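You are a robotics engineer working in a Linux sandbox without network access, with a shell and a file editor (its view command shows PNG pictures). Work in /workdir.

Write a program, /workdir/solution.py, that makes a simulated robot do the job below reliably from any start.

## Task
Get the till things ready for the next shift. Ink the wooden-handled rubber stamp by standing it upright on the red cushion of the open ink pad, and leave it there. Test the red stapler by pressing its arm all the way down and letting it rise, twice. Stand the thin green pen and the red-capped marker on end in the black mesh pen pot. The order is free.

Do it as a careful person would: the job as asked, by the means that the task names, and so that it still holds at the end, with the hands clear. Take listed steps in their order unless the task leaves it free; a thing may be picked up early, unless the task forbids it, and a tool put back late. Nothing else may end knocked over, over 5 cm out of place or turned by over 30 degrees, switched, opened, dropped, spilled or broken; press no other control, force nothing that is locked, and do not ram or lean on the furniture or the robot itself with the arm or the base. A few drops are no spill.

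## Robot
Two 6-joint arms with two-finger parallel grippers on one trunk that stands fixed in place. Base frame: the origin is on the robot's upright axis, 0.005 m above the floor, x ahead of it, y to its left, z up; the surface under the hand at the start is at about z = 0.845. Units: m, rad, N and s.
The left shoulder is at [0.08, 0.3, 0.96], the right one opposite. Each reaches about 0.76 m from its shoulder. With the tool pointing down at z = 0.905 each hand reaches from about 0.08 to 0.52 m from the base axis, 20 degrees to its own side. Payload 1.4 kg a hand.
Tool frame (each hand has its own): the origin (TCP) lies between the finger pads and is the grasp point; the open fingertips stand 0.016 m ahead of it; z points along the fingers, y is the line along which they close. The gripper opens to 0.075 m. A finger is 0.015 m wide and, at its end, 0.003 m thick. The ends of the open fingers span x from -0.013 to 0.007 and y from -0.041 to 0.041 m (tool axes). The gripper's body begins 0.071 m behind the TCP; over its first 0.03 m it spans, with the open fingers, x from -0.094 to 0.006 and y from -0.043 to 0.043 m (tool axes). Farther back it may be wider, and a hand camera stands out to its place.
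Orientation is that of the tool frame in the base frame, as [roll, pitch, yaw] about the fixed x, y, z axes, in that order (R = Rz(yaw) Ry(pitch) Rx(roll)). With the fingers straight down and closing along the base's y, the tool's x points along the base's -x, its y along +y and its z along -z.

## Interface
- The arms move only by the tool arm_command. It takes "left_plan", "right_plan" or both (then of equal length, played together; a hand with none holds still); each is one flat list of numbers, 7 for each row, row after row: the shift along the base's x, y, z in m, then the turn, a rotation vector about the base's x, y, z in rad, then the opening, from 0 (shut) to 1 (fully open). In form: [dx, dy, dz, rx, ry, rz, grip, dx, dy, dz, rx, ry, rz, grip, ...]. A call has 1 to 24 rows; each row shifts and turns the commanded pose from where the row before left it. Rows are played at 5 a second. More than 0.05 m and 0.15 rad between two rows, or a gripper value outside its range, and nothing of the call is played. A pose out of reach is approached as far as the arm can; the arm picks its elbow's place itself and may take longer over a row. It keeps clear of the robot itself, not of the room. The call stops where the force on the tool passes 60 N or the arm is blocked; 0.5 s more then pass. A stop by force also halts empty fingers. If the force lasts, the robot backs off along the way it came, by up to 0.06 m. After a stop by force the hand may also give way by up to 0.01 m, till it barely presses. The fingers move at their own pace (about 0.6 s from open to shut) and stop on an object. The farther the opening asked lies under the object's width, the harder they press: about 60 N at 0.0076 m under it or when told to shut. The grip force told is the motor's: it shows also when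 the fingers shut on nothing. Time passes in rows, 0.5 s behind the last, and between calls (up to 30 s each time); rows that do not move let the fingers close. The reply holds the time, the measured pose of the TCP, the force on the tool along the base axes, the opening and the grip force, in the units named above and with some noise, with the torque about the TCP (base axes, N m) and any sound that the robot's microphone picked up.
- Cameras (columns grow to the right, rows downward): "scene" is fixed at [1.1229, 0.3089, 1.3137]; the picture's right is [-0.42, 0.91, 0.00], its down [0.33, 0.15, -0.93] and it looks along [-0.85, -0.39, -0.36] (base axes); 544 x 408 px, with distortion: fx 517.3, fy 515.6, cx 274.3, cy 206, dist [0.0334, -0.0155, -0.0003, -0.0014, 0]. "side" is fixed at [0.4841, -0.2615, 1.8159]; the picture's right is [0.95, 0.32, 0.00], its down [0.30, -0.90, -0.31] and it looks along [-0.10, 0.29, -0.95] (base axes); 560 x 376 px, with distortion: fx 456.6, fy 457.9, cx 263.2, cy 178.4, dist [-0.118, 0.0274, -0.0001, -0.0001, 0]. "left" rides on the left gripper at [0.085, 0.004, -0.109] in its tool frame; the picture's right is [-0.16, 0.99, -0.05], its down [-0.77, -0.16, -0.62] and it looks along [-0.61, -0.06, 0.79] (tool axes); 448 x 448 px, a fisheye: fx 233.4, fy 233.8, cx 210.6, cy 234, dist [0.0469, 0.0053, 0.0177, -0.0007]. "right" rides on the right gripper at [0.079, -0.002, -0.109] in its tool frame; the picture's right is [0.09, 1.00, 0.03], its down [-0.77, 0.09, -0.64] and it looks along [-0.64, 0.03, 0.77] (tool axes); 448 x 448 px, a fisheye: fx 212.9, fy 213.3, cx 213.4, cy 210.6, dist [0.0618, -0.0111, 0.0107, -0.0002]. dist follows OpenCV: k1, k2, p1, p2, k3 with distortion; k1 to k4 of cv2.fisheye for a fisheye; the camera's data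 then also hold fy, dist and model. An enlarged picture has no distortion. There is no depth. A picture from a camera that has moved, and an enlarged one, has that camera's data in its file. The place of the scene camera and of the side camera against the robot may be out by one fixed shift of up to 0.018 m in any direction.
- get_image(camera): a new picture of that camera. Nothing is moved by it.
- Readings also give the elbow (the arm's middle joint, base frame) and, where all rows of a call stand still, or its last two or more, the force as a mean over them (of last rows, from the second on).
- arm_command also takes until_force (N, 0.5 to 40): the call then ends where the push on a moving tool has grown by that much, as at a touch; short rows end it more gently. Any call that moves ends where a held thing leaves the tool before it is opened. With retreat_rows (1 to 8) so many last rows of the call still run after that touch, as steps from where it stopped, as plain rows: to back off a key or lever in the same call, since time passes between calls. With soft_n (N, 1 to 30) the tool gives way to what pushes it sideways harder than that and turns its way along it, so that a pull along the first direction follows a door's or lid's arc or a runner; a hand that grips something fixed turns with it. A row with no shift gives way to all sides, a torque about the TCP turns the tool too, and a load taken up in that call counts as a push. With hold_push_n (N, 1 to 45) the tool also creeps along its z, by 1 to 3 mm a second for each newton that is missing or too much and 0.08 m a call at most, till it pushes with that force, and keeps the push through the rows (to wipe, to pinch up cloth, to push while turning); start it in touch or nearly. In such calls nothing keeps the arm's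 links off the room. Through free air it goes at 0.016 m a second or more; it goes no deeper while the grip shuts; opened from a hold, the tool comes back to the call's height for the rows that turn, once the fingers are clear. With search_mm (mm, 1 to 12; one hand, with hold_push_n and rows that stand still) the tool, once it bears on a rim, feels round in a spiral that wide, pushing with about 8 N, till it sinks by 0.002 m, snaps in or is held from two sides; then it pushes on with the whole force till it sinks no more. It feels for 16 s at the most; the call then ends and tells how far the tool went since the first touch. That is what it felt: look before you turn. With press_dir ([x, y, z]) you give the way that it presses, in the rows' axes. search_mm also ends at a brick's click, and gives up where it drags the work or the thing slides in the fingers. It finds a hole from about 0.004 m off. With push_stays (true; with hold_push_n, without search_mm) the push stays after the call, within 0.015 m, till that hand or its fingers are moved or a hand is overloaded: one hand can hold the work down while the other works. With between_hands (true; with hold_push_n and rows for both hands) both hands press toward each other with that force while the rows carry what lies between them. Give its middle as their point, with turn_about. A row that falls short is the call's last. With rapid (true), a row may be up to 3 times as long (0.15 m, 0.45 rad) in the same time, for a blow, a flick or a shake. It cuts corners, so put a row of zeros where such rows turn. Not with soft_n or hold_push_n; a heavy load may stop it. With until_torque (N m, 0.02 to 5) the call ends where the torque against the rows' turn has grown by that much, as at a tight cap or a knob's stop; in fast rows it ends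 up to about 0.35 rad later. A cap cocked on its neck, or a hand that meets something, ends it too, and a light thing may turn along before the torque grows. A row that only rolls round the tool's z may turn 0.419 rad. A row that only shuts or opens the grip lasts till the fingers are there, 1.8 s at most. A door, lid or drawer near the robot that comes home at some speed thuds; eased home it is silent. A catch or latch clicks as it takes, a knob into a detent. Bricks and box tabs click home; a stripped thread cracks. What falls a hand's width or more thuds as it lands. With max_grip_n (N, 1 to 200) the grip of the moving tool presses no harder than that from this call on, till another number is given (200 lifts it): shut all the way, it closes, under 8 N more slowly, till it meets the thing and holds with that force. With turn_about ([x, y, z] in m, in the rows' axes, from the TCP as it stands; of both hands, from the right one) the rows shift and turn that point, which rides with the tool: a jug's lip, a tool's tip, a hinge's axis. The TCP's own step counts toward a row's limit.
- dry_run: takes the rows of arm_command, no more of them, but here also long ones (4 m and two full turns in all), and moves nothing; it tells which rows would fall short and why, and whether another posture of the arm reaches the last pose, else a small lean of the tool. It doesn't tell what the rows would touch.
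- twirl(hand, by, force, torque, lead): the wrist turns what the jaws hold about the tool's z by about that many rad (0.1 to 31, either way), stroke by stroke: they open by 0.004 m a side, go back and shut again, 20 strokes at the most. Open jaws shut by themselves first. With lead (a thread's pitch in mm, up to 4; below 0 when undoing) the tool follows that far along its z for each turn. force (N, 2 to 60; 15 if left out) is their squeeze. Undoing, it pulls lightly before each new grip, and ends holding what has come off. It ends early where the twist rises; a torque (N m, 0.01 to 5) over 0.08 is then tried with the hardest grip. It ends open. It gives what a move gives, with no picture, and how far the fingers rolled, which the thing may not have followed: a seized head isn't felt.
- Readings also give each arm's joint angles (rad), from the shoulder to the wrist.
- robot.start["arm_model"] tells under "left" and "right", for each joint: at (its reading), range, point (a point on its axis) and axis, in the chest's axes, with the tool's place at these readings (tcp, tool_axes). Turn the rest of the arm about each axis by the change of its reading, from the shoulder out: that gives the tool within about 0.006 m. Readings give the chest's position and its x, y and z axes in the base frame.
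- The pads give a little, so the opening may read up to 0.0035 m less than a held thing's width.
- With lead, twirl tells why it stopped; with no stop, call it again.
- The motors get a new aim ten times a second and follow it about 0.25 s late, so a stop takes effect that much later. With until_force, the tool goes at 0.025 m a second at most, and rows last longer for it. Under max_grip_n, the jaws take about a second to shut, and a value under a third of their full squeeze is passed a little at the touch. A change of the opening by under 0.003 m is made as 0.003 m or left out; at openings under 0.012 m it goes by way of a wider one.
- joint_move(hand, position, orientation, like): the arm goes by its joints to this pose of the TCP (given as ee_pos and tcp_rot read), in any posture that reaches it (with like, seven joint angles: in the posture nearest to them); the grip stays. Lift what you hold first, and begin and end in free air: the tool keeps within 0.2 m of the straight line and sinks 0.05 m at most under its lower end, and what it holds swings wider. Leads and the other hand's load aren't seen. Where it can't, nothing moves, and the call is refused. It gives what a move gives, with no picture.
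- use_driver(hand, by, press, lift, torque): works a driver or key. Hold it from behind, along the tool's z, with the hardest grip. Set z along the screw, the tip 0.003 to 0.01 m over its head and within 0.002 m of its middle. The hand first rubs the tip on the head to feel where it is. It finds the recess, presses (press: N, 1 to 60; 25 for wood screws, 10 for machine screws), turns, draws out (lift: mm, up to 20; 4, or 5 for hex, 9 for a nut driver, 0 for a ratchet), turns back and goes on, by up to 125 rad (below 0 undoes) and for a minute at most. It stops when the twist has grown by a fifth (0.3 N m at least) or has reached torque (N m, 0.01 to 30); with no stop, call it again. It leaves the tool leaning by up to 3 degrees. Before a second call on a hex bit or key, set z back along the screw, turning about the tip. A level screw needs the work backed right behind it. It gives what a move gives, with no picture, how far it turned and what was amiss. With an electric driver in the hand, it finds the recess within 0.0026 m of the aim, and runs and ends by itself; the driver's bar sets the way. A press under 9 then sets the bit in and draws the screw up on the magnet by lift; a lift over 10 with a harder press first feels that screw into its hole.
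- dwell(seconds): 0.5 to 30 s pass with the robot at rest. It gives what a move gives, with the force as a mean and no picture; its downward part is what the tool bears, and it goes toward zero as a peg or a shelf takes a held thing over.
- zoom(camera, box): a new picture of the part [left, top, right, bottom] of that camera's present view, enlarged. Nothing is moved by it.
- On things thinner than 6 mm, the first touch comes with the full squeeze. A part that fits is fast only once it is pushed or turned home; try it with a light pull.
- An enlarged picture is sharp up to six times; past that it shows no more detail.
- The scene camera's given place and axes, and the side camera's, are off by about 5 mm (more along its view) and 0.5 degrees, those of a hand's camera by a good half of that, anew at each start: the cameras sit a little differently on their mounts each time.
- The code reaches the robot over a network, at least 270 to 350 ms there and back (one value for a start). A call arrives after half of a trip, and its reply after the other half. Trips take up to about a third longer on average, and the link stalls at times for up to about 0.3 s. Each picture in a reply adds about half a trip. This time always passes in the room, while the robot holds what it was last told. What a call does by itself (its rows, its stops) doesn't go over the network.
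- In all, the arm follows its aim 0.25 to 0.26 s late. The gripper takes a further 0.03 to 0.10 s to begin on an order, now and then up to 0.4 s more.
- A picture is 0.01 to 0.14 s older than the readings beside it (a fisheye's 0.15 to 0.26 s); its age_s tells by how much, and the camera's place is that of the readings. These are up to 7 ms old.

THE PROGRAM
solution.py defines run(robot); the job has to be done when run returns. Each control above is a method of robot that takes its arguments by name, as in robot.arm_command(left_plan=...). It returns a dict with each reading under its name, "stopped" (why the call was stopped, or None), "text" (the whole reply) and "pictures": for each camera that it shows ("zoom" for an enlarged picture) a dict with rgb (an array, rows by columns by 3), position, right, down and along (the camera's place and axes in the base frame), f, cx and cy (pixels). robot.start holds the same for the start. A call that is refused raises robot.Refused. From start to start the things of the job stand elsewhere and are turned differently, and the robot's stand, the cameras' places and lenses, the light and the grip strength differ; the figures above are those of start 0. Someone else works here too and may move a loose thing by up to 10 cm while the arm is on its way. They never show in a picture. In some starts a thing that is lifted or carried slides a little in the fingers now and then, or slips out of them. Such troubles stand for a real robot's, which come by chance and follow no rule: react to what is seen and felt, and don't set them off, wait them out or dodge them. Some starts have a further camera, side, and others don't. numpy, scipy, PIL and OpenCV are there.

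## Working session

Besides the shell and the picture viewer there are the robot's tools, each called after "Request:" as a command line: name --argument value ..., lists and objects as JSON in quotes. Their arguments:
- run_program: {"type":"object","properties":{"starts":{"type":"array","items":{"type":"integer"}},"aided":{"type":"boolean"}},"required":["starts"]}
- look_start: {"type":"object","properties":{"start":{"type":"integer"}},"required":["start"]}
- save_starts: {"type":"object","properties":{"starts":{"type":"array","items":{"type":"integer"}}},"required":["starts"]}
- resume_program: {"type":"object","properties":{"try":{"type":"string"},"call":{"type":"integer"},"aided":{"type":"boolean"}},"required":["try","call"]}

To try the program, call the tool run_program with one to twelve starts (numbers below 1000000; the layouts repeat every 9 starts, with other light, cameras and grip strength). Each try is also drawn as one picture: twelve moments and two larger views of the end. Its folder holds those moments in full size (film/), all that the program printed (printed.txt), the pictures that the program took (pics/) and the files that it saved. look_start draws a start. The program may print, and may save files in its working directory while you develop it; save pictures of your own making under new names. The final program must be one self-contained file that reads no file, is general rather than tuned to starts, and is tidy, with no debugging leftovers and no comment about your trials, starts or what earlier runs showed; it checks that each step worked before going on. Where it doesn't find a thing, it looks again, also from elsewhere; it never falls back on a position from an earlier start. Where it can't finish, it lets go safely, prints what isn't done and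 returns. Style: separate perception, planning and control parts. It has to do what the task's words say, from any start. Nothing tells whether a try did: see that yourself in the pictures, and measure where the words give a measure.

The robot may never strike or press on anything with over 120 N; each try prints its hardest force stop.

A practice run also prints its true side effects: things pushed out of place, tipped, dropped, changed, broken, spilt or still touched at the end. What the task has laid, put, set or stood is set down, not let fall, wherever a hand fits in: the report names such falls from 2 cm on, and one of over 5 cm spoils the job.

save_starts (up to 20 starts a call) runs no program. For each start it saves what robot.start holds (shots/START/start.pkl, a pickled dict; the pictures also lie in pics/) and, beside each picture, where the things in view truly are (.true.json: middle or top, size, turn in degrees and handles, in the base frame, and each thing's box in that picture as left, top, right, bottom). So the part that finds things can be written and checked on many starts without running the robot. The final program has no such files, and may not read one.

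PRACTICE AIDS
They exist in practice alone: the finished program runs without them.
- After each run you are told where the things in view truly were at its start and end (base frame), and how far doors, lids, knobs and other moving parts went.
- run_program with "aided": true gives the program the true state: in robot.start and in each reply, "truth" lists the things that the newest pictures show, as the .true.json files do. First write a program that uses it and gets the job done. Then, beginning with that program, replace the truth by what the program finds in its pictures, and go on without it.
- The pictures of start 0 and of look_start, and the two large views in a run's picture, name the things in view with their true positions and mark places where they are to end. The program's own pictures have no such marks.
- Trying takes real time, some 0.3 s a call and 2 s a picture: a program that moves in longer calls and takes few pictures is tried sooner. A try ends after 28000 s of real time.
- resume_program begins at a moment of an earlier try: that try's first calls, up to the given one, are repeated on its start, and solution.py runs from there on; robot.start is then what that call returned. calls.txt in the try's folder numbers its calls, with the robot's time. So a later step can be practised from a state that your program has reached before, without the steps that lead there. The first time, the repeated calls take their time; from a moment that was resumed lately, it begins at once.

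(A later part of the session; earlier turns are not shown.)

```bash
cd /workdir && cat src/e_belief.py src/f_eyes.py
```

```text
# ======================================================================================================
# Perception: one joint estimate of the counter, the things and the errors of cameras and arms
# ======================================================================================================

def spread(shift, height, tilt, yaw):
    """Standard deviations of a pose, from mm and degrees."""
    return np.array([shift / 1000, shift / 1000, height / 1000, tilt * DEG, tilt * DEG, yaw * DEG])


FIXED_CAMERA_ERROR = spread(9, 9, 0.5, 0.5)
HAND_CAMERA_ERROR = spread(2.5, 2.5, 0.3, 0.3)
ARM_ERROR = spread(6, 6, 2.5, 2.5)      # lasting: a shift, and turns about the three axes of the wrist
ARM_SAG = spread(3, 3, 0.9, 0.9)        # changes with posture and load


class Belief:
    """A Kalman filter over poses.  A thing rests on the counter or rides in a hand."""

    def __init__(self, cameras, counter, wrist_axes):
        self.wrist_axes = wrist_axes
        self.blocks, self.anchors, self.readings = {}, {}, {}
        errors = {"counter": [0.012]}
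        errors.update({name: [*spread(1, 1, 1, 1), shape.size_spread] for name, shape in SHAPES.items()})
        errors.update({side + " arm": ARM_ERROR for side in SIDES})
        errors.update({side + " sag": ARM_SAG for side in SIDES})
        errors.update({camera: HAND_CAMERA_ERROR if camera in SIDES else FIXED_CAMERA_ERROR for camera in cameras})
        for name, error in errors.items():
            self.blocks[name] = np.arange(len(error)) + sum(map(len, self.blocks.values()))
        self.cov = np.diag(np.concatenate(list(errors.values())) ** 2)
        self.mean = np.zeros(len(self.cov))
        self.mean[0] = counter

    def copy(self):
        twin = object.__new__(Belief)
        twin.adopt(self)
        return twin

    def adopt(self, other):
        vars(self).update({name: value.copy() for name, value in vars(other).items()})

    @property
    def counter(self):
        return self.mean[0]

    def corrected(self, block, pos, rot):
        error = self.mean[self.blocks[block]]
        return pos + error[:3], turn(error[3:6]) @ rot

    def arm_error(self, side, pos, rot):
        lasting, sag = self.mean[self.blocks[side + " arm"]], self.mean[self.blocks[side + " sag"]]
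        return lasting[:3] + sag[:3], turn(self.wrist_axes[side](pos, rot) @ lasting[3:] + sag[3:])

    def hand(self, side):
        """Where a tool truly is."""
        return self.as_true(side, *self.readings[side])

    def as_true(self, side, pos, rot):
        shift, twist = self.arm_error(side, pos, rot)
        return pos + shift, twist @ rot

    def as_read(self, side, pos, rot):
        """What an arm reads when its tool is truly at these poses."""
        shift, twist = self.arm_error(side, pos, rot)
        return pos - shift, np.swapaxes(twist, -1, -2) @ rot

    def camera(self, view):
        if view.camera not in SIDES:
            return self.corrected(view.camera, *view.told)
        read_pos, read_rot = self.readings[view.camera]
        pos, rot = self.corrected(view.camera, (view.told[0] - read_pos) @ read_rot, read_rot.T @ view.told[1])
        hand_pos, hand_rot = self.hand(view.camera)
        return hand_pos + hand_rot @ pos, hand_rot @ rot

    def thing(self, name):
        pos, rot, holder = self.anchors[name]
        size = self.size(name)
        if holder is None:
            return Thing(name, *self.corrected(name, pos * [1, 1, size] + self.counter * UP, rot), size)
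        pos, rot = self.corrected(name, turn(self.mean[self.blocks[name][3:6]]) @ pos, rot)
        hand_pos, hand_rot = self.hand(holder)
        return Thing(name, hand_pos + hand_rot @ pos, hand_rot @ rot, size)

    def holder(self, name):
        return self.anchors[name][2]

    def load(self, side):
        return next((thing.name for thing in self.things() if self.holder(thing.name) == side), None)

    def knows(self, *names):
        return all(name in self.anchors for name in names)

    def forget(self, name):
        self.anchors.pop(name, None)

    def things(self, *but):
        return [self.thing(name) for name in self.anchors if name not in (*but, "fingers")]

    def size(self, name):
        return np.exp(self.mean[self.blocks[name][6]])

    def put(self, thing, error, holder=None):
        """Starts a thing's pose afresh; what is known of its size stays."""
        if holder is None:
            pos, rot = (thing.pos - self.counter * UP) / [1, 1, self.size(thing.name)], thing.rot
        else:
            hand_pos, hand_rot = self.hand(holder)
            pos, rot = (thing.pos - hand_pos) @ hand_rot, hand_rot.T @ thing.rot
        self.anchors[thing.name] = (pos, rot, holder)
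        block = self.blocks[thing.name][:6]
        self.mean[block], self.cov[block], self.cov[:, block] = 0, 0, 0
        self.loosen(thing.name, error)

    def loosen(self, block, error):
        index = self.blocks[block][:6]
        self.cov[index, index] += np.square(error) + 1e-12

    def fade(self, block, share, error):
        """Keeps only a share of an error that is known to wander within the given spread."""
        index = self.blocks[block]
        self.mean[index] *= share
        self.cov[index] *= share
        self.cov[:, index] *= share
        self.loosen(block, error * np.sqrt(1 - share ** 2))

    def in_camera(self, view, name, points):
        pos, rot = self.camera(view)
        return (self.thing(name).place(points) - pos) @ rot

    def slopes(self, view, name, points):
        """Points of a thing in the camera's axes, and how they move with each unknown."""
        base = self.in_camera(view, name, points)
        arms = [side + kind for side in SIDES for kind in (" arm", " sag") if side in (view.camera, self.holder(name))]
        slopes = np.zeros((*base.shape, len(self.mean)))
        for k in np.concatenate([self.blocks[block] for block in ["counter", name, view.camera, *arms]]):
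            self.mean[k] += 1e-5
            slopes[..., k] = (self.in_camera(view, name, points) - base) / 1e-5
            self.mean[k] -= 1e-5
        return base, slopes

    def doubt(self, view, name):
        """Standard deviation, in m, of where the thing will show across the line of sight."""
        base, slopes = self.slopes(view, name, SHAPES[name].middle)
        across = (np.eye(3) - np.outer(unit(base), unit(base))) @ slopes
        return np.sqrt(np.linalg.eigvalsh(across @ self.cov @ across.T)[-1])

    def absorb(self, prior, view, name, edges, noise):
        """One step of an iterated, outlier-proof update of `prior` by edges good to `noise` metres."""
        base, slopes = self.slopes(view, name, edges.points)
        miss, slope = (base * edges.planes).sum(1), np.einsum("nk,nks->ns", edges.planes, slopes)
        # Neighbouring samples err alike, so the whole outline counts as about twelve.
        weights = edges.weights * 12 / max(len(miss), 12) / noise ** 2 / (1 + (miss / (1.5 * noise)) ** 2)
        information = slope.T @ (slope * weights[:, None])
        cov = np.linalg.solve(np.eye(len(self.mean)) + prior.cov @ information, prior.cov)
        self.mean = prior.mean + cov @ slope.T @ (weights * (slope @ (self.mean - prior.mean) - miss))
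        self.cov = (cov + cov.T) / 2
        view.pos, view.rot = self.camera(view)

    def surprise(self, prior):
        """How many standard deviations this estimate lies from an earlier one."""
        step = self.mean - prior.mean
        return np.sqrt(max(step @ np.linalg.solve(prior.cov, step), 0))


def variants(belief, name):
    """The thing in the turns and sizes that it may well have."""
    thing, block = belief.thing(name), belief.blocks[name]
    holder = belief.holder(name)
    axes = np.eye(3) if holder is None else belief.hand(holder)[1]
    step = 0.005 / thing.shape.radius
    counts = np.minimum(np.rint(2 * np.sqrt(np.diag(belief.cov)[block[3:6]]) / step), 6)
    turns = itertools.product(*(np.arange(-n, n + 1) * step for n in counts))
    rots = [turn(axes @ vector) @ thing.rot for vector in turns]
    return [replace(thing, pos=thing.middle - thing.size * rot @ thing.shape.middle, rot=rot) for rot in rots]


def fit(prior, view, name, solids):
    """Fits a thing to a view near where it is expected.  Gives the new belief and the edges, or None."""
    belief = prior.copy()
    view.pos, view.rot = belief.camera(view)
    thing = belief.thing(name)
    if view.shows(thing.place(thing.shape.points)).mean() < 0.25:
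        return None
    radius, reach = thing.shape.radius * thing.size, np.clip(3 * belief.doubt(view, name), 0.006, 0.06)
    grain = max(view.grain(thing.middle), 0.0013)
    coarse = Patch(view, thing.middle, 1.25 * radius + reach, grain)
    coarse.hide(solids)
    _, shift, match = max(((*coarse.slide(t, reach), t) for t in variants(belief, name)), key=lambda m: m[0])
    points, pixels, normals, _ = coarse.outline(match, 0.004)
    matched = Edges(points, coarse.planes(pixels + shift, normals), np.ones(len(points)))
    for noise in (8 * grain, 3 * grain, 1.5 * grain):
        belief.absorb(prior, view, name, replace(matched, weights=matched.weights * (noise / grain) ** 2), noise)
    for window in (4, 3, 3):
        belief.absorb(prior, view, name, coarse.edges(belief.thing(name), window), grain)
    thing = belief.thing(name)
    fine = Patch(view, thing.middle, 1.25 * radius + 0.008, max(view.grain(thing.middle), 0.0006))
    fine.hide(solids)
    for window in (4, 3, 2):
        belief.absorb(prior, view, name, fine.edges(belief.thing(name), window), 0.0003 + 0.5 * fine.grain)
    edges = fine.edges(belief.thing(name), max(1.0, 0.0015 / fine.grain))
    view.pos, view.rot = prior.camera(view)
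    return belief, edges


# ======================================================================================================
# Perception: taking pictures and keeping the estimate up to date
# ======================================================================================================

JOB_THINGS = ("pad", "marker", "stapler", "stamp", "pen", "pot")
PENS = ("pen", "marker")
POT_FLOOR, POT_RIM, POT_BORE = 0.004, 0.097, 0.037

# How far a thing may move between two looks, usually and at worst: at rest, and in the fingers (tool axes).
NUDGE, SHOVE = spread(1.5, 0.1, 0.1, 1), spread(18, 0.1, 0.1, 6)
SLIDE = np.array([0.002, 0.0003, 0.002, 0.5 * DEG, 2 * DEG, 0.5 * DEG])
SLIP = np.array([0.008, 0.0003, 0.008, 0.5 * DEG, 12 * DEG, 0.5 * DEG])


def is_lying(thing):
    return thing.name != "stamp" or thing.rot[2, 2] < 0.6


def stands_on_end(thing):
    return thing.name in PENS and abs(thing.rot[2, 0]) > 0.6


def in_pot(pen, pot):
    return stands_on_end(pen) and np.linalg.norm((pen.pos - pot.pos) * FLAT) < POT_BORE


def on_cushion(stamp, pad):
    """Whether the stamp stands upright with its whole face inside the cushion's edge."""
    corners = stamp.place([(x, y, 0) for x in (-0.029, 0.029) for y in (-0.014, 0.014)])
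    inside = np.abs((corners - pad.pos) @ pad.rot)[:, :2] < np.array([0.05, 0.031]) * pad.size
    return stamp.rot[2, 2] > np.cos(8 * DEG) and inside.all()


class Eyes:
    def __init__(self, robot, belief, arms):
        self.robot, self.belief, self.arms = robot, belief, arms
        self.fixed = {camera: View(camera, picture) for camera, picture in robot.start["pictures"].items()
                      if camera not in SIDES}

    def picture(self, camera):
        view = View(camera, self.robot.get_image(camera=camera)["pictures"][camera])
        view.pos, view.rot = self.belief.camera(view)
        return view

    def close_ups(self, *names):
        """An enlarged picture of these things from each fixed camera that has them in view."""
        things = [self.belief.thing(name) for name in names]
        points = np.concatenate([thing.place(thing.shape.points) for thing in things])
        views = []
        for camera, whole in self.fixed.items():
            whole.pos, whole.rot = self.belief.camera(whole)
            if whole.shows(points).mean() < 0.25:
                continue
            pixels, full = whole.project(points), np.array([whole.width, whole.height])
            span = np.ptp(pixels, axis=0) + 0.08 / whole.grain(points.mean(0))
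            half = full * np.clip((span / full).max(), 1 / 5, 1) / 2
            middle = np.clip((pixels.min(0) + pixels.max(0)) / 2, half, full - half)
            box = [int(v) for v in (*(middle - half), *(middle + half))]
            views.append(View(camera, self.robot.zoom(camera=camera, box=box)["pictures"]["zoom"]))
            views[-1].pos, views[-1].rot = whole.pos, whole.rot
        return views

    def solids(self, belief, view, name):
        """Convex pieces of the robot and of other things that may hide a thing."""
        if name == "fingers":
            return []
        pieces = [thing.place(points) for thing in belief.things(name, "pad", "pot") for _, points in thing.shape.parts]
        for side, arm in self.arms.items():
            pos, rot = belief.hand(side)
            hand = arm.body.pieces(arm.gap)
            balls = [np.column_stack([pos + b[:, :3] @ rot.T, b[:, 3]]) for b in hand]
            balls = balls[:3] if view.camera == side else balls + arm.body.links(arm.joints)
            pieces += [(b[:, None, :3] + b[:, None, 3:] * np.vstack([np.eye(3), -np.eye(3)])).reshape(-1, 3)
                       for b in balls]
        return pieces

    def weigh(self, belief, view, name):
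        """Takes a view into `belief` if it bears the thing out.  Gives a vote: above 0 for, below 0 against."""
        thing = belief.thing(name)
        view.pos, view.rot = belief.camera(view)
        grazing = name == "pad" and unit(view.pos - thing.middle)[2] < 0.2
        result = None
        if view.grain(thing.middle) < 0.003 and not grazing:
            result = fit(belief, view, name, self.solids(belief, view, name))
        if result is None or result[1].seen < 0.3:
            return 0.0
        fitted, edges = result
        vote = edges.seen * (edges.support - 0.5 - 0.1 * max(fitted.surprise(belief) - 4.5, 0))
        TRACE("fit", view, name, belief, fitted, edges, vote)
        if vote > 0:
            belief.adopt(fitted)
        return max(vote, -0.4)

    def confirm(self, name, views):
        """Whether the views show the thing where it was or close by; its pose is brought up to date if so."""
        options = []
        for doubt, handicap in zip((SLIDE, SLIP) if self.belief.holder(name) else (NUDGE, SHOVE), (0, 0.05)):
            belief = self.belief.copy()
            belief.loosen(name, doubt)
            votes = [self.weigh(belief, view, name) for view in views]
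            options.append((sum(votes) + max(votes) - handicap * (2 + np.count_nonzero(votes)), belief))
        score, belief = max(options, key=lambda option: option[0])
        TRACE("confirm", name, *(float(option[0]) for option in options))
        if score > 0.05:
            self.belief.adopt(belief)
        return score > 0.05

    def glance(self, side, *but):
        """A picture from a hand; what shows in it tells where that hand truly is."""
        view = self.picture(side)
        if self.arms[side].gap > 0.074:
            self.belief.put(Thing("fingers", *self.belief.hand(side)), spread(0.3, 0.3, 0.1, 0.1), side)
            self.weigh(self.belief, view, "fingers")
        resting = [thing for thing in self.belief.things(*but)
                   if not self.belief.holder(thing.name) and not stands_on_end(thing)]
        view.misses = [thing.name for thing in sorted(resting, key=lambda t: np.linalg.norm(t.middle - view.pos))
                       if self.weigh(self.belief, view, thing.name) < -0.15]
        return view

    def overview(self, *but):
        """Whole pictures from all cameras, the steepest first."""
        fixed = sorted(self.fixed, key=lambda camera: self.fixed[camera].rot[2, 2])
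        return [self.picture(camera) for camera in fixed] + [self.glance(side, *but) for side in SIDES]

    def find(self, name, views):
        """Searches the counter for a thing and checks each find against all views."""
        best, best_vote = None, 0.25
        for poses, view in itertools.product(resting_poses(name), views):
            view.pos, view.rot = self.belief.camera(view)
            solids = self.solids(self.belief, view, name)
            for guess in search(view, name, self.belief.counter, solids, self.belief.size(name), poses):
                for thing in look_alikes(guess):
                    belief = self.belief.copy()
                    belief.put(thing, spread(25, 0.3, 0.3, 8))
                    vote = sum(self.weigh(belief, v, name) for v in sorted(views, key=lambda v: v is not view))
                    TRACE("guess", name, thing, vote)
                    if vote > best_vote:
                        best, best_vote = belief, vote
            if best_vote > 0.6:
                break
        if best is not None:
            self.belief.adopt(best)
        return best is not None

    def find_in_pot(self, name, views):
        """Looks for a pen that stands in the pot, leaning on its rim."""
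        pot, size = self.belief.thing("pot"), self.belief.size(name)
        tries = standing_poses(name, size, pot)
        scores = []
        for view in views:
            view.pos, view.rot = self.belief.camera(view)
            aim = pot.place([0, 0, 0.065])
            if view.shows(aim):
                patch = Patch(view, aim, 0.1, max(view.grain(aim), 0.0018))
                patch.hide(self.solids(self.belief, view, name))
                scores.append([patch.slide(thing, 0.003)[0] for thing in tries])
        if not scores:
            return False
        scores = np.array(scores)
        best = scores.sum(0).argmax()
        TRACE("in pot", name, tries[best], scores[:, best], views)
        if scores[:, best].max() < 0.5:
            return False
        self.belief.put(tries[best], spread(3, 2, 3, 3))
        return True

    def locate(self, name, views):
        """Finds a thing by whatever means, beginning with where it was last."""
        potted = self.belief.knows(name, "pot") and stands_on_end(self.belief.thing(name))
        if potted and self.find_in_pot(name, views[-2:] + self.close_ups("pot", name)):
            return True
        if self.belief.knows(name) and not potted and self.confirm(name, views):
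            return True
        if self.find(name, views):
            return True
        may_be_potted = not potted and name in PENS and self.belief.knows("pot")
        return may_be_potted and self.find_in_pot(name, views[-2:] + self.close_ups("pot"))

    def note_grasp(self, side, thing):
        """The thing now rides in a hand, whose fingers have drawn it to their middle."""
        pos, rot = self.belief.hand(side)
        axis = thing.rot[:, 2 if thing.name == "stamp" else 0]
        pinch = thing.pos + axis * ((pos - thing.pos) @ axis)
        off = rot[:, 1] * ((pinch - pos) @ rot[:, 1])
        twist = turn(np.cross(rot[:, 1], axis) * (axis @ rot[:, 1]) * (thing.name in PENS))
        TRACE("grasp", off * 1000, axis @ rot[:, 1] / DEG, (pinch - pos) @ rot * 1000)
        self.belief.put(replace(thing, pos=pinch - off + twist @ (thing.pos - pinch), rot=twist @ thing.rot),
                        spread(1, 1, 2, 2), side)

    def note_release(self, thing):
        """The thing now rests where the hand had it."""
        if thing.name in PENS and not stands_on_end(thing):
            height = self.belief.counter + thing.shape.rest * thing.size
            thing = replace(thing, pos=thing.pos * FLAT + height * UP, rot=turn(thing.yaw * UP))
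        elif thing.name == "stamp" and not is_lying(thing):
            thing = replace(thing, rot=turn(thing.yaw * UP))
        self.belief.put(thing, spread(4, 2, 1.5, 3))
```

```bash
cd /workdir && cat src/b_shapes.py src/c_view.py src/d_search.py
```

```text
# ======================================================================================================
# Perception: what the things look like
# ======================================================================================================

def lathe(profile, axis):
    """Points of a solid of revolution; `profile` holds (place along the axis, radius) in mm."""
    angle = np.linspace(0, 2 * np.pi, 36, endpoint=False)
    rings = [np.stack([np.full(36, place), radius * np.cos(angle), radius * np.sin(angle)], 1)
             for place, radius in profile]
    return np.roll(np.concatenate(rings), axis, axis=1) / 1000


def rounded(half_a, half_b, radius):
    """Points round a rectangle with rounded corners."""
    angle = np.linspace(0, np.pi / 2, 5)
    arc = np.stack([half_a - radius + radius * np.cos(angle), half_b - radius + radius * np.sin(angle)], 1)
    return np.concatenate([arc * sign for sign in itertools.product((1, -1), repeat=2)])


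def slab(length, width, corner, levels):
    """Points of a level block; `levels` holds (height, inset), all in mm."""
    return np.concatenate([np.insert(rounded(length / 2 - inset, width / 2 - inset, corner), 2, z, axis=1)
                           for z, inset in levels]) / 1000


def beam(sections):
    """Points of a bar along x; `sections` holds (x, half width, bottom, top, edge radius) in mm."""
    return np.concatenate([np.insert(rounded(half, (top - low) / 2, edge) + [0, (top + low) / 2], 0, x, axis=1)
                           for x, half, low, top, edge in sections]) / 1000


def finger_parts(sections):
    """Both open fingers; `sections` holds (z, x of the straight edge, x of the slanted edge, thickness) in mm."""
    rings = np.array([[(a, 37.5, z), (a, 37.5 + t, z), (b, 37.5, z), (b, 37.5 + t / 2, z)] for z, a, b, t in sections])
    colours = ["dark"] * (len(rings) - 2) + ["unused"]
    return tuple((colour, rings[k:k + 2].reshape(-1, 3) * [1, sign, 1] / 1000)
                 for sign in (1, -1) for k, colour in enumerate(colours))


@dataclass(frozen=True, eq=False)
class Shape:
    """A kind of thing at its usual size.  Its x axis runs lengthwise, its z axis up."""
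    parts: tuple            # (colour, points of a convex piece)
    bulk: tuple             # boxes to keep clear of: (middle, half sizes, corner radius)
    period: float           # turn about z after which it looks the same (0: round)
    size_spread: float      # by how much the size may differ
    rest: float = 0.0       # height of the origin over what it rests on
    see_through: bool = False

    @cached_property
    def points(self):
        return np.concatenate([points for _, points in self.parts])

    @cached_property
    def middle(self):
        return (self.points.min(0) + self.points.max(0)) / 2

    @cached_property
    def radius(self):
        return np.linalg.norm(self.points - self.middle, axis=1).max()


STAPLER_ARM = [(-73, 8, 43.5, 53, 4.5), (-69.5, 15.4, 44, 53.7, 4.8), (-55, 17.8, 40.2, 56, 7.8),
               (-30, 18.6, 38.2, 56.4, 8.3), (0, 18.5, 35, 53.7, 8.3), (30, 18.3, 30, 48.6, 8.3),
               (65.5, 17.1, 23.6, 40.4, 8.3), (69.5, 10.3, 25, 36.6, 5.7)]

SHAPES = {
    "stamp": Shape(
        parts=(("wood", slab(62, 32, 4.5, [(3.5, 1), (5, 0), (15, 0), (17, 2)])),
               ("wood", lathe([(17, 9.7), (34, 6.8)], 2)),
               ("wood", lathe([(34, 6.8), (43, 9.9)], 2)),
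               ("wood", lathe([(43, 9.9), (56, 15), (62, 15.2), (68, 13.2), (73, 9.8), (76.5, 4), (78, 0.5)], 2))),
        bulk=(((0, 0, 0.009), (0.031, 0.016, 0.009), 0.003), ((0, 0, 0.039), (0.015, 0.015, 0.039), 0.015)),
        period=np.pi, size_spread=0.02),
    "pad": Shape(
        parts=(("red", slab(100, 62.2, 1.5, [(14, 0)])),),
        bulk=(((0, 0, 0.008), (0.055, 0.036, 0.008), 0.003), ((0, 0, 0.005), (0.055, 0.108, 0.005), 0.003)),
        period=np.pi, size_spread=0.02),
    "stapler": Shape(
        parts=(("red", beam(STAPLER_ARM[:4])), ("red", beam(STAPLER_ARM[3:5])), ("red", beam(STAPLER_ARM[4:]))),
        bulk=(((-0.03, 0, 0.028), (0.046, 0.019, 0.028), 0.01), ((0.03, 0, 0.024), (0.046, 0.019, 0.024), 0.01)),
        period=2 * np.pi, size_spread=0.06),
    "marker": Shape(
        parts=(("red", lathe([(-67, 7.4), (-65.5, 8.4), (-58.7, 8.4)], 0)),
               ("white", lathe([(-58.7, 8.4), (18.8, 8.4)], 0)),
               ("red", lathe([(20.8, 9.1), (63, 9.1), (67, 7.8)], 0))),
        bulk=(((0, 0, 0), (0.067, 0.01, 0.009), 0.002),),
        period=2 * np.pi, size_spread=0.04, rest=0.009),
    "pen": Shape(
        parts=(("plain", lathe([(-70.5, 2.2), (-61.6, 2.4)], 0)),
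               ("green", lathe([(-61.6, 3.5), (-58.6, 4.7), (19.3, 4.7)], 0)),
               ("plain", lathe([(19.3, 4.7), (52, 4.2), (70.5, 0.6)], 0))),
        bulk=(((0, 0, 0), (0.0705, 0.006, 0.005), 0.002),),
        period=2 * np.pi, size_spread=0.04, rest=0.005),
    "pot": Shape(
        parts=(("black", lathe([(0, 39.5), (9.4, 39.5)], 2)),
               ("black", lathe([(96, 39.6), (97, 39.6)], 2)),
               ("black", lathe([(0, 39.2), (97, 39.2)], 2))),
        bulk=(((0, 0, 0.0485), (0.04, 0.04, 0.0485), 0.04),),
        period=0.0, size_spread=0.04, see_through=True),
    "fingers": Shape(
        parts=finger_parts([(16, 4.4, -0.6, 4), (6.8, 6.9, -11.7, 4), (-11.2, 6.9, -24.5, 7), (-31.2, 6.9, -37, 15),
                            (-60, 6.9, -90, 27)]),
        bulk=(), period=0.0, size_spread=0.001),
}


@dataclass(eq=False)
class Thing:
    """A thing with its pose in the base frame."""
    name: str
    pos: np.ndarray
    rot: np.ndarray
    size: float = 1.0

    @property
    def shape(self):
        return SHAPES[self.name]

    @property
    def middle(self):
        return self.place(self.shape.middle)

    @property
    def yaw(self):
        return np.arctan2(self.rot[1, 0], self.rot[0, 0])

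    def place(self, body_points):
        return self.pos + self.size * np.asarray(body_points) @ self.rot.T


# ======================================================================================================
# Perception: pictures
# ======================================================================================================

class View:
    """One picture with its lens and the best known pose of its camera."""

    def __init__(self, camera, picture):
        self.camera, self.lens = camera, picture
        self.told = (np.array(picture["position"], float),
                     Rot.from_matrix(np.stack([picture[k] for k in ("right", "down", "along")], 1)).as_matrix())
        self.pos, self.rot = self.told
        self.levels = [np.asarray(picture["rgb"], np.float32) / 255]
        self.levels += [cv2.GaussianBlur(self.levels[0], (0, 0), 0.42 * 1.5 ** k) for k in range(1, 7)]
        self.height, self.width = self.levels[0].shape[:2]
        self.clear = np.ones((self.height, self.width), np.float32)
        if picture.get("model") == "fisheye":
            row, column = np.indices(self.clear.shape)
            self.clear[np.hypot(column - picture["cx"], row - picture["cy"]) > 0.55 * self.width] = 0

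    def pixels(self, rays):
        """Pixel places of directions given in the camera's axes."""
        lens = self.lens
        x, y, z = np.moveaxis(rays, -1, 0)
        k = lens.get("dist")
        if lens.get("model") == "fisheye":
            off = np.maximum(np.hypot(x, y), 1e-9)
            angle = np.minimum(np.arctan2(off, z), 1.6)
            gain = angle * np.polyval([*k[3::-1], 1], angle ** 2) / off
            x, y = x * gain, y * gain
        else:
            x, y = np.clip([x, y] / np.maximum(z, 1e-3), -3, 3)
            if k is not None:
                r2 = np.minimum(x * x + y * y, 1.0)
                gain = np.polyval([k[4], k[1], k[0], 1], r2)
                x, y = (x * gain + 2 * k[2] * x * y + k[3] * (r2 + 2 * x * x),
                        y * gain + k[2] * (r2 + 2 * y * y) + 2 * k[3] * x * y)
        return np.stack([lens["cx"] + lens["f"] * x, lens["cy"] + lens.get("fy", lens["f"]) * y], -1)

    def project(self, points):
        return self.pixels((np.asarray(points) - self.pos) @ self.rot)

    def shows(self, points):
        column, row = np.moveaxis(np.rint(self.project(points)).astype(int), -1, 0)
        inside = (column >= 0) & (column < self.width) & (row >= 0) & (row < self.height)
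        return inside & (self.clear[row.clip(0, self.height - 1), column.clip(0, self.width - 1)] > 0)

    def grain(self, point):
        """Size of one pixel at a point, in m."""
        return np.linalg.norm(point - self.pos) / self.lens["f"]


def colour_likeness(lab, ground):
    """How well each pixel fits each colour name, from 0 to 1, beside a background of colour `ground`."""
    light, a, b = np.moveaxis(lab, -1, 0)
    hue, chroma = np.arctan2(b, a) / DEG, np.hypot(a, b)
    return {
        "red": ramp(a - 0.2 * b - 0.4 * max(ground[1], 0), 1, 9),
        "green": ramp(-a - 0.1 * b + 0.5 * ground[1], 2, 9),
        "white": ramp(light - 0.6 * ground[0], 8, 26) * ramp(np.abs(a), 26, 16) * ramp(chroma - 0.5 * light, 14, 4),
        "wood": ramp(chroma - 0.15 * light, 6, 16) * ramp(hue, 32, 46) * ramp(hue, 102, 90),
        "black": ramp(chroma - 0.5 * np.hypot(*ground[1:]), 20, 10) * ramp(light - ground[0], 24, 10),
        "dark": np.ones_like(light),
        "plain": np.ones_like(light),
    }


# How L, a and b change on leaving a piece, for the colours where that is known.
OUTWARD_STEP = {"red": (0, -1, 0), "green": (0, 1, 0), "white": (-1, 0, 0), "dark": (1, 0, 0.6)}


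def sample(image, pixels):
    """Values of an image between its pixels, for a two-dimensional array of places."""
    return cv2.remap(image, pixels.astype(np.float32), None, cv2.INTER_LINEAR)


def saturate(strength):
    return strength ** 2 / (strength ** 2 + 1.3 ** 2)


class Patch:
    """A square, undistorted cut-out of a view, aimed at a point and `grain` metres to the pixel there."""

    def __init__(self, view, aim, radius, grain):
        self.view, self.grain = view, grain
        self.half = int(np.ceil(radius / grain))
        ahead = (aim - view.pos) @ view.rot
        self.focal = np.linalg.norm(ahead) / grain
        across = unit(np.cross([0, 1, 0], ahead))
        self.frame = np.stack([across, np.cross(unit(ahead), across), unit(ahead)], 1)
        row, column = np.indices((2 * self.half + 1,) * 2)
        source = view.pixels(self.rays(np.stack([column, row], -1))).astype(np.float32)
        level = int(np.clip(np.rint(np.log(grain / view.grain(aim)) / np.log(1.5)), 0, len(view.levels) - 1))
        self.rgb = cv2.remap(view.levels[level], source, None, cv2.INTER_LINEAR, borderMode=cv2.BORDER_REPLICATE)
        self.clear = cv2.remap(view.clear, source, None, cv2.INTER_NEAREST)
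        self.lab = cv2.GaussianBlur(cv2.cvtColor(self.rgb, cv2.COLOR_RGB2Lab), (0, 0), 0.7)
        self.slopes = [cv2.Scharr(self.lab, -1, 1 - k, k) / 32 for k in (0, 1)]
        self.likeness = colour_likeness(self.lab, np.median(self.lab[::3, ::3].reshape(-1, 3), axis=0))
        self.maps = {}

    def rays(self, pixels):
        """Directions, in the camera's axes, of patch pixels."""
        flat = (pixels - self.half) / self.focal
        return np.concatenate([flat, np.ones_like(flat[..., :1])], -1) @ self.frame.T

    def project(self, points):
        local = (points - self.view.pos) @ self.view.rot @ self.frame
        return self.half + self.focal * local[..., :2] / np.maximum(local[..., 2:], 0.01)

    def outline(self, thing, spacing):
        """Evenly spaced samples of the visible outline: body points, pixels, outward normals, colours."""
        hulls = []
        for colour, body in thing.shape.parts:
            world = thing.place(body)
            pixels = self.project(world).astype(np.float32)
            order = cv2.convexHull(pixels, returnPoints=False)[:, 0]
            order = np.append(order, order[0])
            sides = np.diff(pixels[order], axis=0)
            hulls.append((colour, body[order], pixels[order], unit(sides[:, ::-1] * [1, -1]),
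                          np.linalg.norm(sides, axis=1), world.mean(0)))
        found = []
        for index, (colour, body, corners, normals, lengths, middle) in enumerate(hulls):
            run = np.append(0, np.cumsum(lengths))
            count = max(int(run[-1] * self.grain / spacing), 4)
            at = (np.arange(count) + 0.5) * run[-1] / count
            side = np.searchsorted(run, at).clip(1, len(lengths)) - 1
            share = ((at - run[side]) / np.maximum(lengths[side], 1e-9))[:, None]
            points = body[side] + share * (body[side + 1] - body[side])
            pixels, keep = self.project(thing.place(points)), np.full(count, colour != "unused")
            for other, (colour2, _, corners2, normals2, _, middle2) in enumerate(hulls):
                in_front = (middle2 - middle) @ ((middle + middle2) / 2 - self.view.pos) < 0
                if other != index and not thing.shape.see_through and (colour2 in (colour, "unused") or in_front):
                    outside = (pixels @ normals2.T - (corners2[:-1] * normals2).sum(1)).max(1)
                    keep &= outside > 0.0003 / self.grain
            found.append((points[keep], pixels[keep], normals[side][keep], np.full(keep.sum(), colour)))
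        return [np.concatenate(column) for column in zip(*found)]

    def hide(self, solids):
        """Marks what convex solids cover, unless they stand well behind the point aimed at."""
        for points in solids:
            local = (points - self.view.pos) @ self.view.rot @ self.frame
            if 0.01 < local[:, 2].mean() < self.focal * self.grain + 0.03:
                pixels = self.project(points).clip(-5000, 5000).astype(np.int32)
                cv2.fillConvexPoly(self.clear, cv2.convexHull(pixels), 0)

    def edge_strength(self, colour, pixels, normals, smear=(0,)):
        """How clearly a piece of that colour ends at these places, facing the way of the normals."""
        along = normals[..., ::-1] * [1, -1]
        dx, dy = (np.mean([sample(slope, pixels + k * along) for k in smear], 0) for slope in self.slopes)
        across = dx * normals[..., :1] + dy * normals[..., 1:]
        squared = (across ** 2).sum(-1)
        facing = squared / ((dx ** 2 + dy ** 2).sum(-1) + 1e-6)
        if colour in OUTWARD_STEP:
            step = np.maximum(across @ np.float32(OUTWARD_STEP[colour]), 0)
        else:
            step = np.sqrt(squared) * (1.6 if colour == "black" else 1.0)
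        return step * facing ** 4, sample(self.likeness[colour], pixels - 1.7 * normals)

    def evidence_map(self, colour, direction):
        """Evidence at each pixel for an edge facing one of sixteen ways, widened by a pixel."""
        if (colour, direction) not in self.maps:
            normal = np.array([np.cos(direction * np.pi / 8), np.sin(direction * np.pi / 8)], np.float32)
            pixels = np.stack(np.indices(self.clear.shape, np.float32)[::-1], -1)
            strength, likeness = self.edge_strength(colour, pixels, normal)
            sharp = (saturate(strength) * likeness).astype(np.float32)
            wide = 0.3 * sharp + 0.7 * cv2.dilate(sharp, np.ones((3, 3)))
            self.maps[colour, direction] = np.pad(np.where(self.clear > 0, wide, 0.2), self.half)
        return self.maps[colour, direction]

    def slide(self, thing, reach):
        """Slides the thing's outline over the patch; gives the best score and its shift in pixels."""
        _, pixels, normals, colours = self.outline(thing, max(0.004, 2.5 * self.grain))
        n = min(int(np.ceil(reach / self.grain)), self.half)
        directions = np.rint(np.arctan2(normals[:, 1], normals[:, 0]) * 8 / np.pi).astype(int) % 16
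        places = np.rint(pixels).astype(int).clip(0, 2 * self.half) + self.half
        weights = np.where(colours == "plain", 0.4, 1.0)
        total = np.zeros((2 * n + 1,) * 2, np.float32)
        for (x, y), direction, colour, weight in zip(places, directions, colours, weights):
            total += weight * self.evidence_map(colour, direction)[y - n:y + n + 1, x - n:x + n + 1]
        row, column = np.unravel_index(total.argmax(), total.shape)
        return total.max() / max(weights.sum(), 1), np.array([column - n, row - n], float)

    def edges(self, thing, window):
        """Seeks the thing's edges within `window` pixels of its outline."""
        points, pixels, normals, colours = self.outline(thing, max(0.002, 1.5 * self.grain))
        steps = np.arange(-window - 0.5, window + 0.51, 0.25)
        offsets, evidence = np.zeros(len(points)), np.zeros(len(points))
        for colour in set(colours):
            own = colours == colour
            strength, likeness = self.edge_strength(
                colour, pixels[own, None] + steps[:, None] * normals[own, None], normals[own, None], (-1.5, 0, 1.5))
            peak = np.pad((strength[:, 1:-1] >= strength[:, :-2]) & (strength[:, 1:-1] > strength[:, 2:]),
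                          ((0, 0), (1, 1)))
            best = (peak * np.sqrt(strength) * likeness / (1 + (steps / window) ** 2)).argmax(1)
            offsets[own] = steps[best]
            evidence[own] = (peak * saturate(strength) * likeness)[np.arange(own.sum()), best]
        weights = np.where(colours == "plain", 0.4, 1.0)
        seen = weights * (sample(self.clear, pixels[None])[0] > 0.99)
        return Edges(points, self.planes(pixels + offsets[:, None] * normals, normals), evidence * seen,
                     support=(evidence * seen).sum() / max(seen.sum(), 1), seen=seen.sum() / max(weights.sum(), 1))

    def planes(self, pixels, normals):
        """Normals, in the camera's axes, of the planes through the lens and these bits of edge."""
        return unit(np.cross(self.rays(pixels), self.rays(pixels + normals[:, ::-1] * [1, -1])))


@dataclass
class Edges:
    """Points of a thing, each with the plane through the lens in which it was seen."""
    points: np.ndarray
    planes: np.ndarray
    weights: np.ndarray
    support: float = 0.0    # how much of the outline in sight the picture bears out
    seen: float = 0.0       # how much of the outline is in sight


# ======================================================================================================
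# Perception: searching the counter
# ======================================================================================================

WORK_AREA = np.array([(x, y) for x in np.arange(0.25, 0.86, 0.05) for y in np.arange(-0.5, 0.51, 0.05)])


def resting_poses(name):
    """For each face that a thing may rest on, its orientations, each with the height of its origin."""
    shape = SHAPES[name]
    yaws = np.arange(0, shape.period, 0.01 / shape.radius) if shape.period else [0.0]
    yield [(turn(yaw * UP), shape.rest) for yaw in yaws]
    if name == "stamp":
        yield [(turn(yaw * UP) @ turn([np.pi / 2, 0, 0]), 0.016) for yaw in np.arange(0, 2 * np.pi, 0.2)]


def standing_poses(name, size, pot):
    """Poses of a pen with either end on the pot's floor and its side on the rim."""
    shape = SHAPES[name]
    half, room = shape.points[:, 0].max() * size, POT_BORE * pot.size - shape.rest * size
    steps = np.linspace(-room, room, 7)
    feet = [np.array([x, y, POT_FLOOR]) for x in steps for y in steps if np.hypot(x, y) < 1.06 * room]
    poses = []
    for foot, angle, sign in itertools.product(feet, np.arange(0, 360, 15) * DEG, (1, -1)):
        axis = unit([room * np.cos(angle), room * np.sin(angle), POT_RIM * pot.size] - foot)
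        poses.append(Thing(name, pot.pos + foot + half * axis, frame_along(sign * axis), size))
    return poses


def look_alikes(thing):
    """The thing, and the same turned end for end about its largest coloured piece if that differs."""
    if thing.shape.period <= np.pi:
        return [thing]
    pivot, flip = thing.place([-0.02, 0, 0]), turn(np.pi * UP)
    pivot = thing.middle if thing.name == "stapler" else pivot
    return [thing, replace(thing, pos=pivot + flip @ (thing.pos - pivot), rot=flip @ thing.rot)]


def worth_a_look(patch, name):
    """Whether the thing's colours show near the middle of the patch."""
    n = int((0.03 + 0.5 * SHAPES[name].radius) / patch.grain)
    middle = (slice(max(patch.half - n, 0), patch.half + n + 1),) * 2
    return all(((patch.likeness[colour] * patch.clear)[middle] > 0.8).sum() * patch.grain ** 2 > 0.012 ** 2
               for colour, _ in SHAPES[name].parts)


def search(view, name, counter, solids, size, poses):
    """The likeliest poses of a thing on the counter in one view, best first."""
    shape, found = SHAPES[name], []
    for x, y in WORK_AREA:
        tries = [Thing(name, np.array([x, y, counter + height * size]), rot, size) for rot, height in poses]
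        aim = np.mean([thing.middle for thing in tries], 0)
        if not view.shows(aim) or view.grain(aim) > 0.0035:
            continue
        patch = Patch(view, aim, shape.radius * size + 0.035, max(view.grain(aim), 0.0018))
        if not worth_a_look(patch, name):
            continue
        patch.hide(solids)
        score, shift, thing = max(((*patch.slide(thing, 0.03), thing) for thing in tries), key=lambda m: m[0])
        ray = view.rot @ patch.rays(patch.half + shift)
        moved = view.pos + ray * (aim[2] - view.pos[2]) / min(ray[2], -1e-3) - aim
        if np.linalg.norm(moved) < 0.06:
            found.append((score, replace(thing, pos=thing.pos + moved * FLAT)))
    best = []
    for score, thing in sorted(found, key=lambda m: -m[0]):
        if all(np.linalg.norm(thing.pos - other.pos) > 0.03 for _, other in best):
            best.append((score, thing))
    return [thing for score, thing in best[:3] if score > max(0.45, best[0][0] - 0.2)]
```

```bash
cd /workdir && cat build.py dev/trace.py dev/ed.py dev/replay.py dev/brief.sh dev/stiff.py; ls dev runs
```

```text
import sys,glob,re
mode=sys.argv[1]; extra=[a for a in sys.argv[2:] if a.endswith('.py')]
text='\n'.join(open(f).read() for f in sorted(glob.glob('/workdir/src/?_*.py')))
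if mode=='final':
    text=re.sub(r'(?m)^\s*TRACE\(.*\n','',text)
else:
    text+=''.join('\n'+open(f).read() for f in extra)+f"\nNO_SIDE = {mode=='noside'}\n"+open('/workdir/dev/trace.py').read()
open('/workdir/solution.py','w').write(text)
compile(text,'solution.py','exec'); print(len(text.splitlines()),'lines')

# ---------------------------------------------------------------- development only
import pickle as _pickle, time as _time
np.set_printoptions(precision=3, suppress=True, linewidth=200)
_NAME = {'stamp': 'rubber stamp', 'pad': 'ink pad_top', 'pen': 'pen', 'marker': 'marker pen', 'pot': 'pen pot', 'stapler': 'stapler'}
class _Dev:
    calls = 0; T = {}; log = []; ims = []; labels = []; robot = None; t = 0; draw = False
_print = print
class _Out: lines = []
def _say(*a):
    if _Dev.draw: _print(*a)
    else: _Out.lines.append(' '.join(map(str, a)))
def print(*a):
    _Out.lines.append(f'[{_Dev.calls}] !! ' + ' '.join(map(str, a))); _print(f'[{_Dev.calls}]', *a)
def _draw(view, th, size=200, extra=None):
    r = th.shape.radius * th.size + 0.02
    pa = Patch(view, th.middle, r, 2 * r / size); im = np.ascontiguousarray((pa.rgb.clip(0, 1) ** 0.7 * 255 * (0.5 + 0.5 * pa.clear[..., None])).astype(np.uint8))
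    for t, c in ([(extra, (255, 0, 255))] if extra else []) + [(th, (0, 255, 255))]:
        for q in pa.outline(t, 0.005)[1]: cv2.circle(im, tuple(np.rint(q).astype(int).tolist()), 1, c, -1)
    return im[:size, :size]
def _err(th):
    t = _Dev.T.get(_NAME.get(th.name))
    if t is None: return ''
    c = np.array(t.get('centre', t.get('top')))
    m = th.place([0, 0, 0]) if th.name in ('pen', 'marker') else th.place([0, 0, {'stamp': .039, 'pad': .014, 'pot': .0485, 'stapler': .017}[th.name]])
    return f"err {np.round((m - c) * 1000, 1)} yaw {wrap(th.yaw - t['yaw'] * DEG, th.shape.period or 1e-6) / DEG:.1f}"
def TRACE(kind, *a):
    if kind == 'fit':
        view, name, prior, fitted, edges, vote = a
        th = fitted.thing(name)
        text = f"#{view.lens.get('call', 0)} {view.camera[:2]} {name} s{edges.support:.2f} v{edges.seen:.2f} z{fitted.surprise(prior):.1f}"
        _say('    fit', text, f"vote {vote:.2f} size {th.size:.3f}", _err(th))
        if _Dev.draw:
            old = view.pos, view.rot; view.pos, view.rot = fitted.camera(view)
            _Dev.ims.append(_draw(view, th)); _Dev.labels.append(text); view.pos, view.rot = old
    elif kind == 'guess':
        _say('   guess', a[0], a[1].pos, f"{a[1].yaw / DEG:.0f} vote {a[2]:.2f}")
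    elif kind == 'in pot':
        _say('   in pot', a[0], a[1].pos, a[1].rot[:, 0], a[2], _err(a[1]))
        if _Dev.draw:
            for v in a[3]:
                _Dev.ims.append(_draw(v, a[1])); _Dev.labels.append(f"#{v.lens.get('call', 0)} {v.camera[:2]} in pot {a[0]}")
    else:
        _say(f'[{_Dev.calls} t{_Dev.t:.0f}]', kind, *(np.round(x, 4) if isinstance(x, (float, np.ndarray)) else x for x in a))
class _Recorder:
    def __init__(self, robot):
        self._robot, self.start, self.Refused = robot, robot.start, robot.Refused
        self._note('start', {}, robot.start)
    def _note(self, name, kw, reply):
        for t in reply.get('truth') or []: _Dev.T[t['name'] + ('_top' if 'top' in t else '')] = t
        for p in (reply.get('pictures') or {}).values(): p['call'] = _Dev.calls
        _Dev.t = reply.get('t', _Dev.t)
        if reply.get('stopped'): _say(f'[{_Dev.calls}] stopped:', reply['stopped'])
        if reply.get('sound'): _say(f'[{_Dev.calls}] sound:', reply['sound'])
        slim = dict(reply); slim['pictures'] = {c: {k: v for k, v in p.items() if k != 'rgb'} for c, p in (reply.get('pictures') or {}).items()}
        _Dev.log.append((name, kw, slim))
    def __getattr__(self, name):
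        def call(**kw):
            _Dev.calls += 1
            reply = getattr(self._robot, name)(**kw)
            self._note(name, kw, reply)
            return reply
        return call
_run = run
def run(robot):
    t0 = _time.process_time()
    if NO_SIDE: robot.start['pictures'].pop('side', None)
    try: _run(_Recorder(robot))
    finally:
        print('cpu', round(_time.process_time() - t0), 'calls', _Dev.calls, 'robot time', _Dev.t)
        if not _Dev.draw: _pickle.dump(_Dev.log, open('log.pkl', 'wb')); open('trace.txt', 'w').write('\n'.join(_Out.lines) + '\n')
def sub(f,a,b):
    import glob
    f=glob.glob('/workdir/src/'+f+'_*.py')[0] if len(f)==1 else f
    s=open(f).read(); assert s.count(a)==1,(f,a,s.count(a)); open(f,'w').write(s.replace(a,b))
def between(f,a,b,new):
    import glob
    f=glob.glob('/workdir/src/'+f+'_*.py')[0] if len(f)==1 else f
    s=open(f).read(); assert s.count(a)==1,(f,a,s.count(a)); i=s.index(a); j=s.index(b,i+1) if b else len(s); open(f,'w').write(s[:i]+new+s[j:])
"""replay.py RUN [first last [filter]] [--own]: runs the sources against a recorded try and draws the fits between two calls."""
import sys,pickle,glob,os,re
os.environ['OMP_NUM_THREADS']='1'; os.environ['OPENBLAS_NUM_THREADS']='1'
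sys.path.insert(0,'/workdir/dev')
from tile import tile
import numpy as np
from PIL import Image
class End(BaseException): pass
class Fake:
    class Refused(Exception): pass
    def __init__(s,d,last=10**6):
        s.d=d; s.log=pickle.load(open(d+'/log.pkl','rb')); s.i=0; s.last=last; s.files=iter(sorted((f for f in glob.glob(d+'/pics/*.png') if '/000_' not in f.split('pics')[-1]),key=lambda f:int(os.path.basename(f).split('_')[0]))); s.start=s.reply(0)
    def reply(s,i):
        r=s.log[i][2]
        for c,p in r['pictures'].items(): p['rgb']=np.array(Image.open(next(s.files) if i else f'{s.d}/pics/000_{c}.png').convert('RGB'))
        return r
    def __getattr__(s,name):
        def call(**kw):
            s.i+=1
            if s.i>min(s.last,len(s.log)-1): raise End('end')
            if s.log[s.i][0]!=name or s.log[s.i][1].get('camera')!=kw.get('camera'): raise End(f'diverged at {s.i}: {name} vs {s.log[s.i][0]}')
            return s.reply(s.i)
        return call
def space(d=None,extra=()):
    g={'__name__':'sol'}; sys.modules['sol']=type(sys)('sol')
    if d: exec(compile(open(d+'/solution.py').read(),d+'/solution.py','exec'),g)
    else:
        g['NO_SIDE']=False; g['run']=None
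        for f in sorted(glob.glob('/workdir/src/?_*.py'))+list(extra)+['/workdir/dev/trace.py']: exec(compile(open(f).read(),f,'exec'),g)
    g['cv2'].setNumThreads(1); g['_Dev'].draw=True
    return g
def show(g,first=0,pat='.',out='/workdir/dev/v/r.png'):
    D=g['_Dev']; keep=[k for k,l in enumerate(D.labels) if int(l.split()[0][1:])>=first and re.search(pat,l)]
    if keep:
        import cv2
        ims=[]
        for k in keep[-42:]:
            im=D.ims[k].copy(); cv2.putText(im,D.labels[k],(2,11),0,0.34,(255,255,255),1); ims.append(im)
        tile(ims,out,7 if len(ims)>12 else 4,1.0 if len(ims)>12 else 1.5)
if __name__=='__main__':
    a=[x for x in sys.argv[1:] if not x.startswith('--') and not x.endswith('.py')]
    d=a[0]; first=int(a[1]) if len(a)>1 else 0; last=int(a[2]) if len(a)>2 else 10**6
    g=space(d if '--own' in sys.argv else None,[x for x in sys.argv[1:] if x.endswith('.py')])
    try: g['run'](Fake(d,last))
    except End as e: print(e)
    show(g,first,a[3] if len(a)>3 else '.')
#!/bin/bash
for d in "$@"; do echo "== $d"; grep -v "  fit\|guess\|confirm\|path\|step\|press \|recheck [a-z]* 0.00\|load [a-z]* True\|in pot\|\] grasp" $d/trace.txt | cut -c1-150; done
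import sys; sys.path.insert(0,'/workdir/dev')
from replay import *
g=space(); globals().update({k:v for k,v in g.items() if k not in('print','__name__')})
def jac(body,q):
    p0,R0=body.forward(q); J=np.zeros((6,6))
    for k in range(6):
        d=q.copy(); d[k]+=1e-5; p,R=body.forward(d); J[:,k]=np.r_[p-p0,turn_between(R0,R)]/1e-5
    return J
for d in sys.argv[1:]:
    L=pickle.load(open(d+'/log.pkl','rb'))
    tr=open(d+('/trace.txt' if os.path.exists(d+'/trace.txt') else '/printed.txt')).read()
    ids=[int(x) for x in re.findall(r'\[(\d+) t\d+\] press',tr)]
    seqs=np.split(ids,np.flatnonzero(np.diff(ids)>1)+1)
    for seq in (seqs[0],seqs[-1]):
        side='left' if 'left_plan' in L[seq[0]][1] else 'right'; body=Body(L[0][2],side)
        pose=lambda r:(np.array(r[side+'_ee_pos']),Rot.from_euler('xyz',r[side+'_tcp_rot']).as_matrix())
        cp,cR=pose(L[seq[0]-1][2]); D=[];T=[]
        for i in seq:
            rows=np.array(L[i][1][side+'_plan']).reshape(-1,7); cp=cp+rows[:,:3].sum(0)
            for w in rows[:,3:6]: cR=turn(w)@cR
            r=L[i][2]; q=body.inverse(*pose(r))[0]
            D.append(body.inverse(cp,cR)[0]-q); T.append(-jac(body,q).T@np.r_[r[side+'_wrist_force'],r[side+'_torque']])
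        D=np.array(D);T=np.array(T)
        print(d[-8:],side,'K',np.array([np.polyfit(D[:,k],T[:,k],1)[0] for k in range(6)]).round(1),'dq',D[-1].round(2),'tau',T[-1].round(1),r[side+'_torque'])
print(body.range)
dev:
base.py
brief.sh
common.py
e1.py
e2.py
e3.py
ed.py
lib.py
mont.py
replay.py
shapes0.py
steps.py
stiff.py
tile.py
trace.py
v

runs:
003_start0
004_start11
005_start12
005_start3
005_start4
005_start7
008_start0
008_start3
009_start0
010_start1
010_start2
010_start3
010_start4
011_start10
011_start11
011_start12
011_start5
011_start6
011_start7
011_start8
011_start9
```

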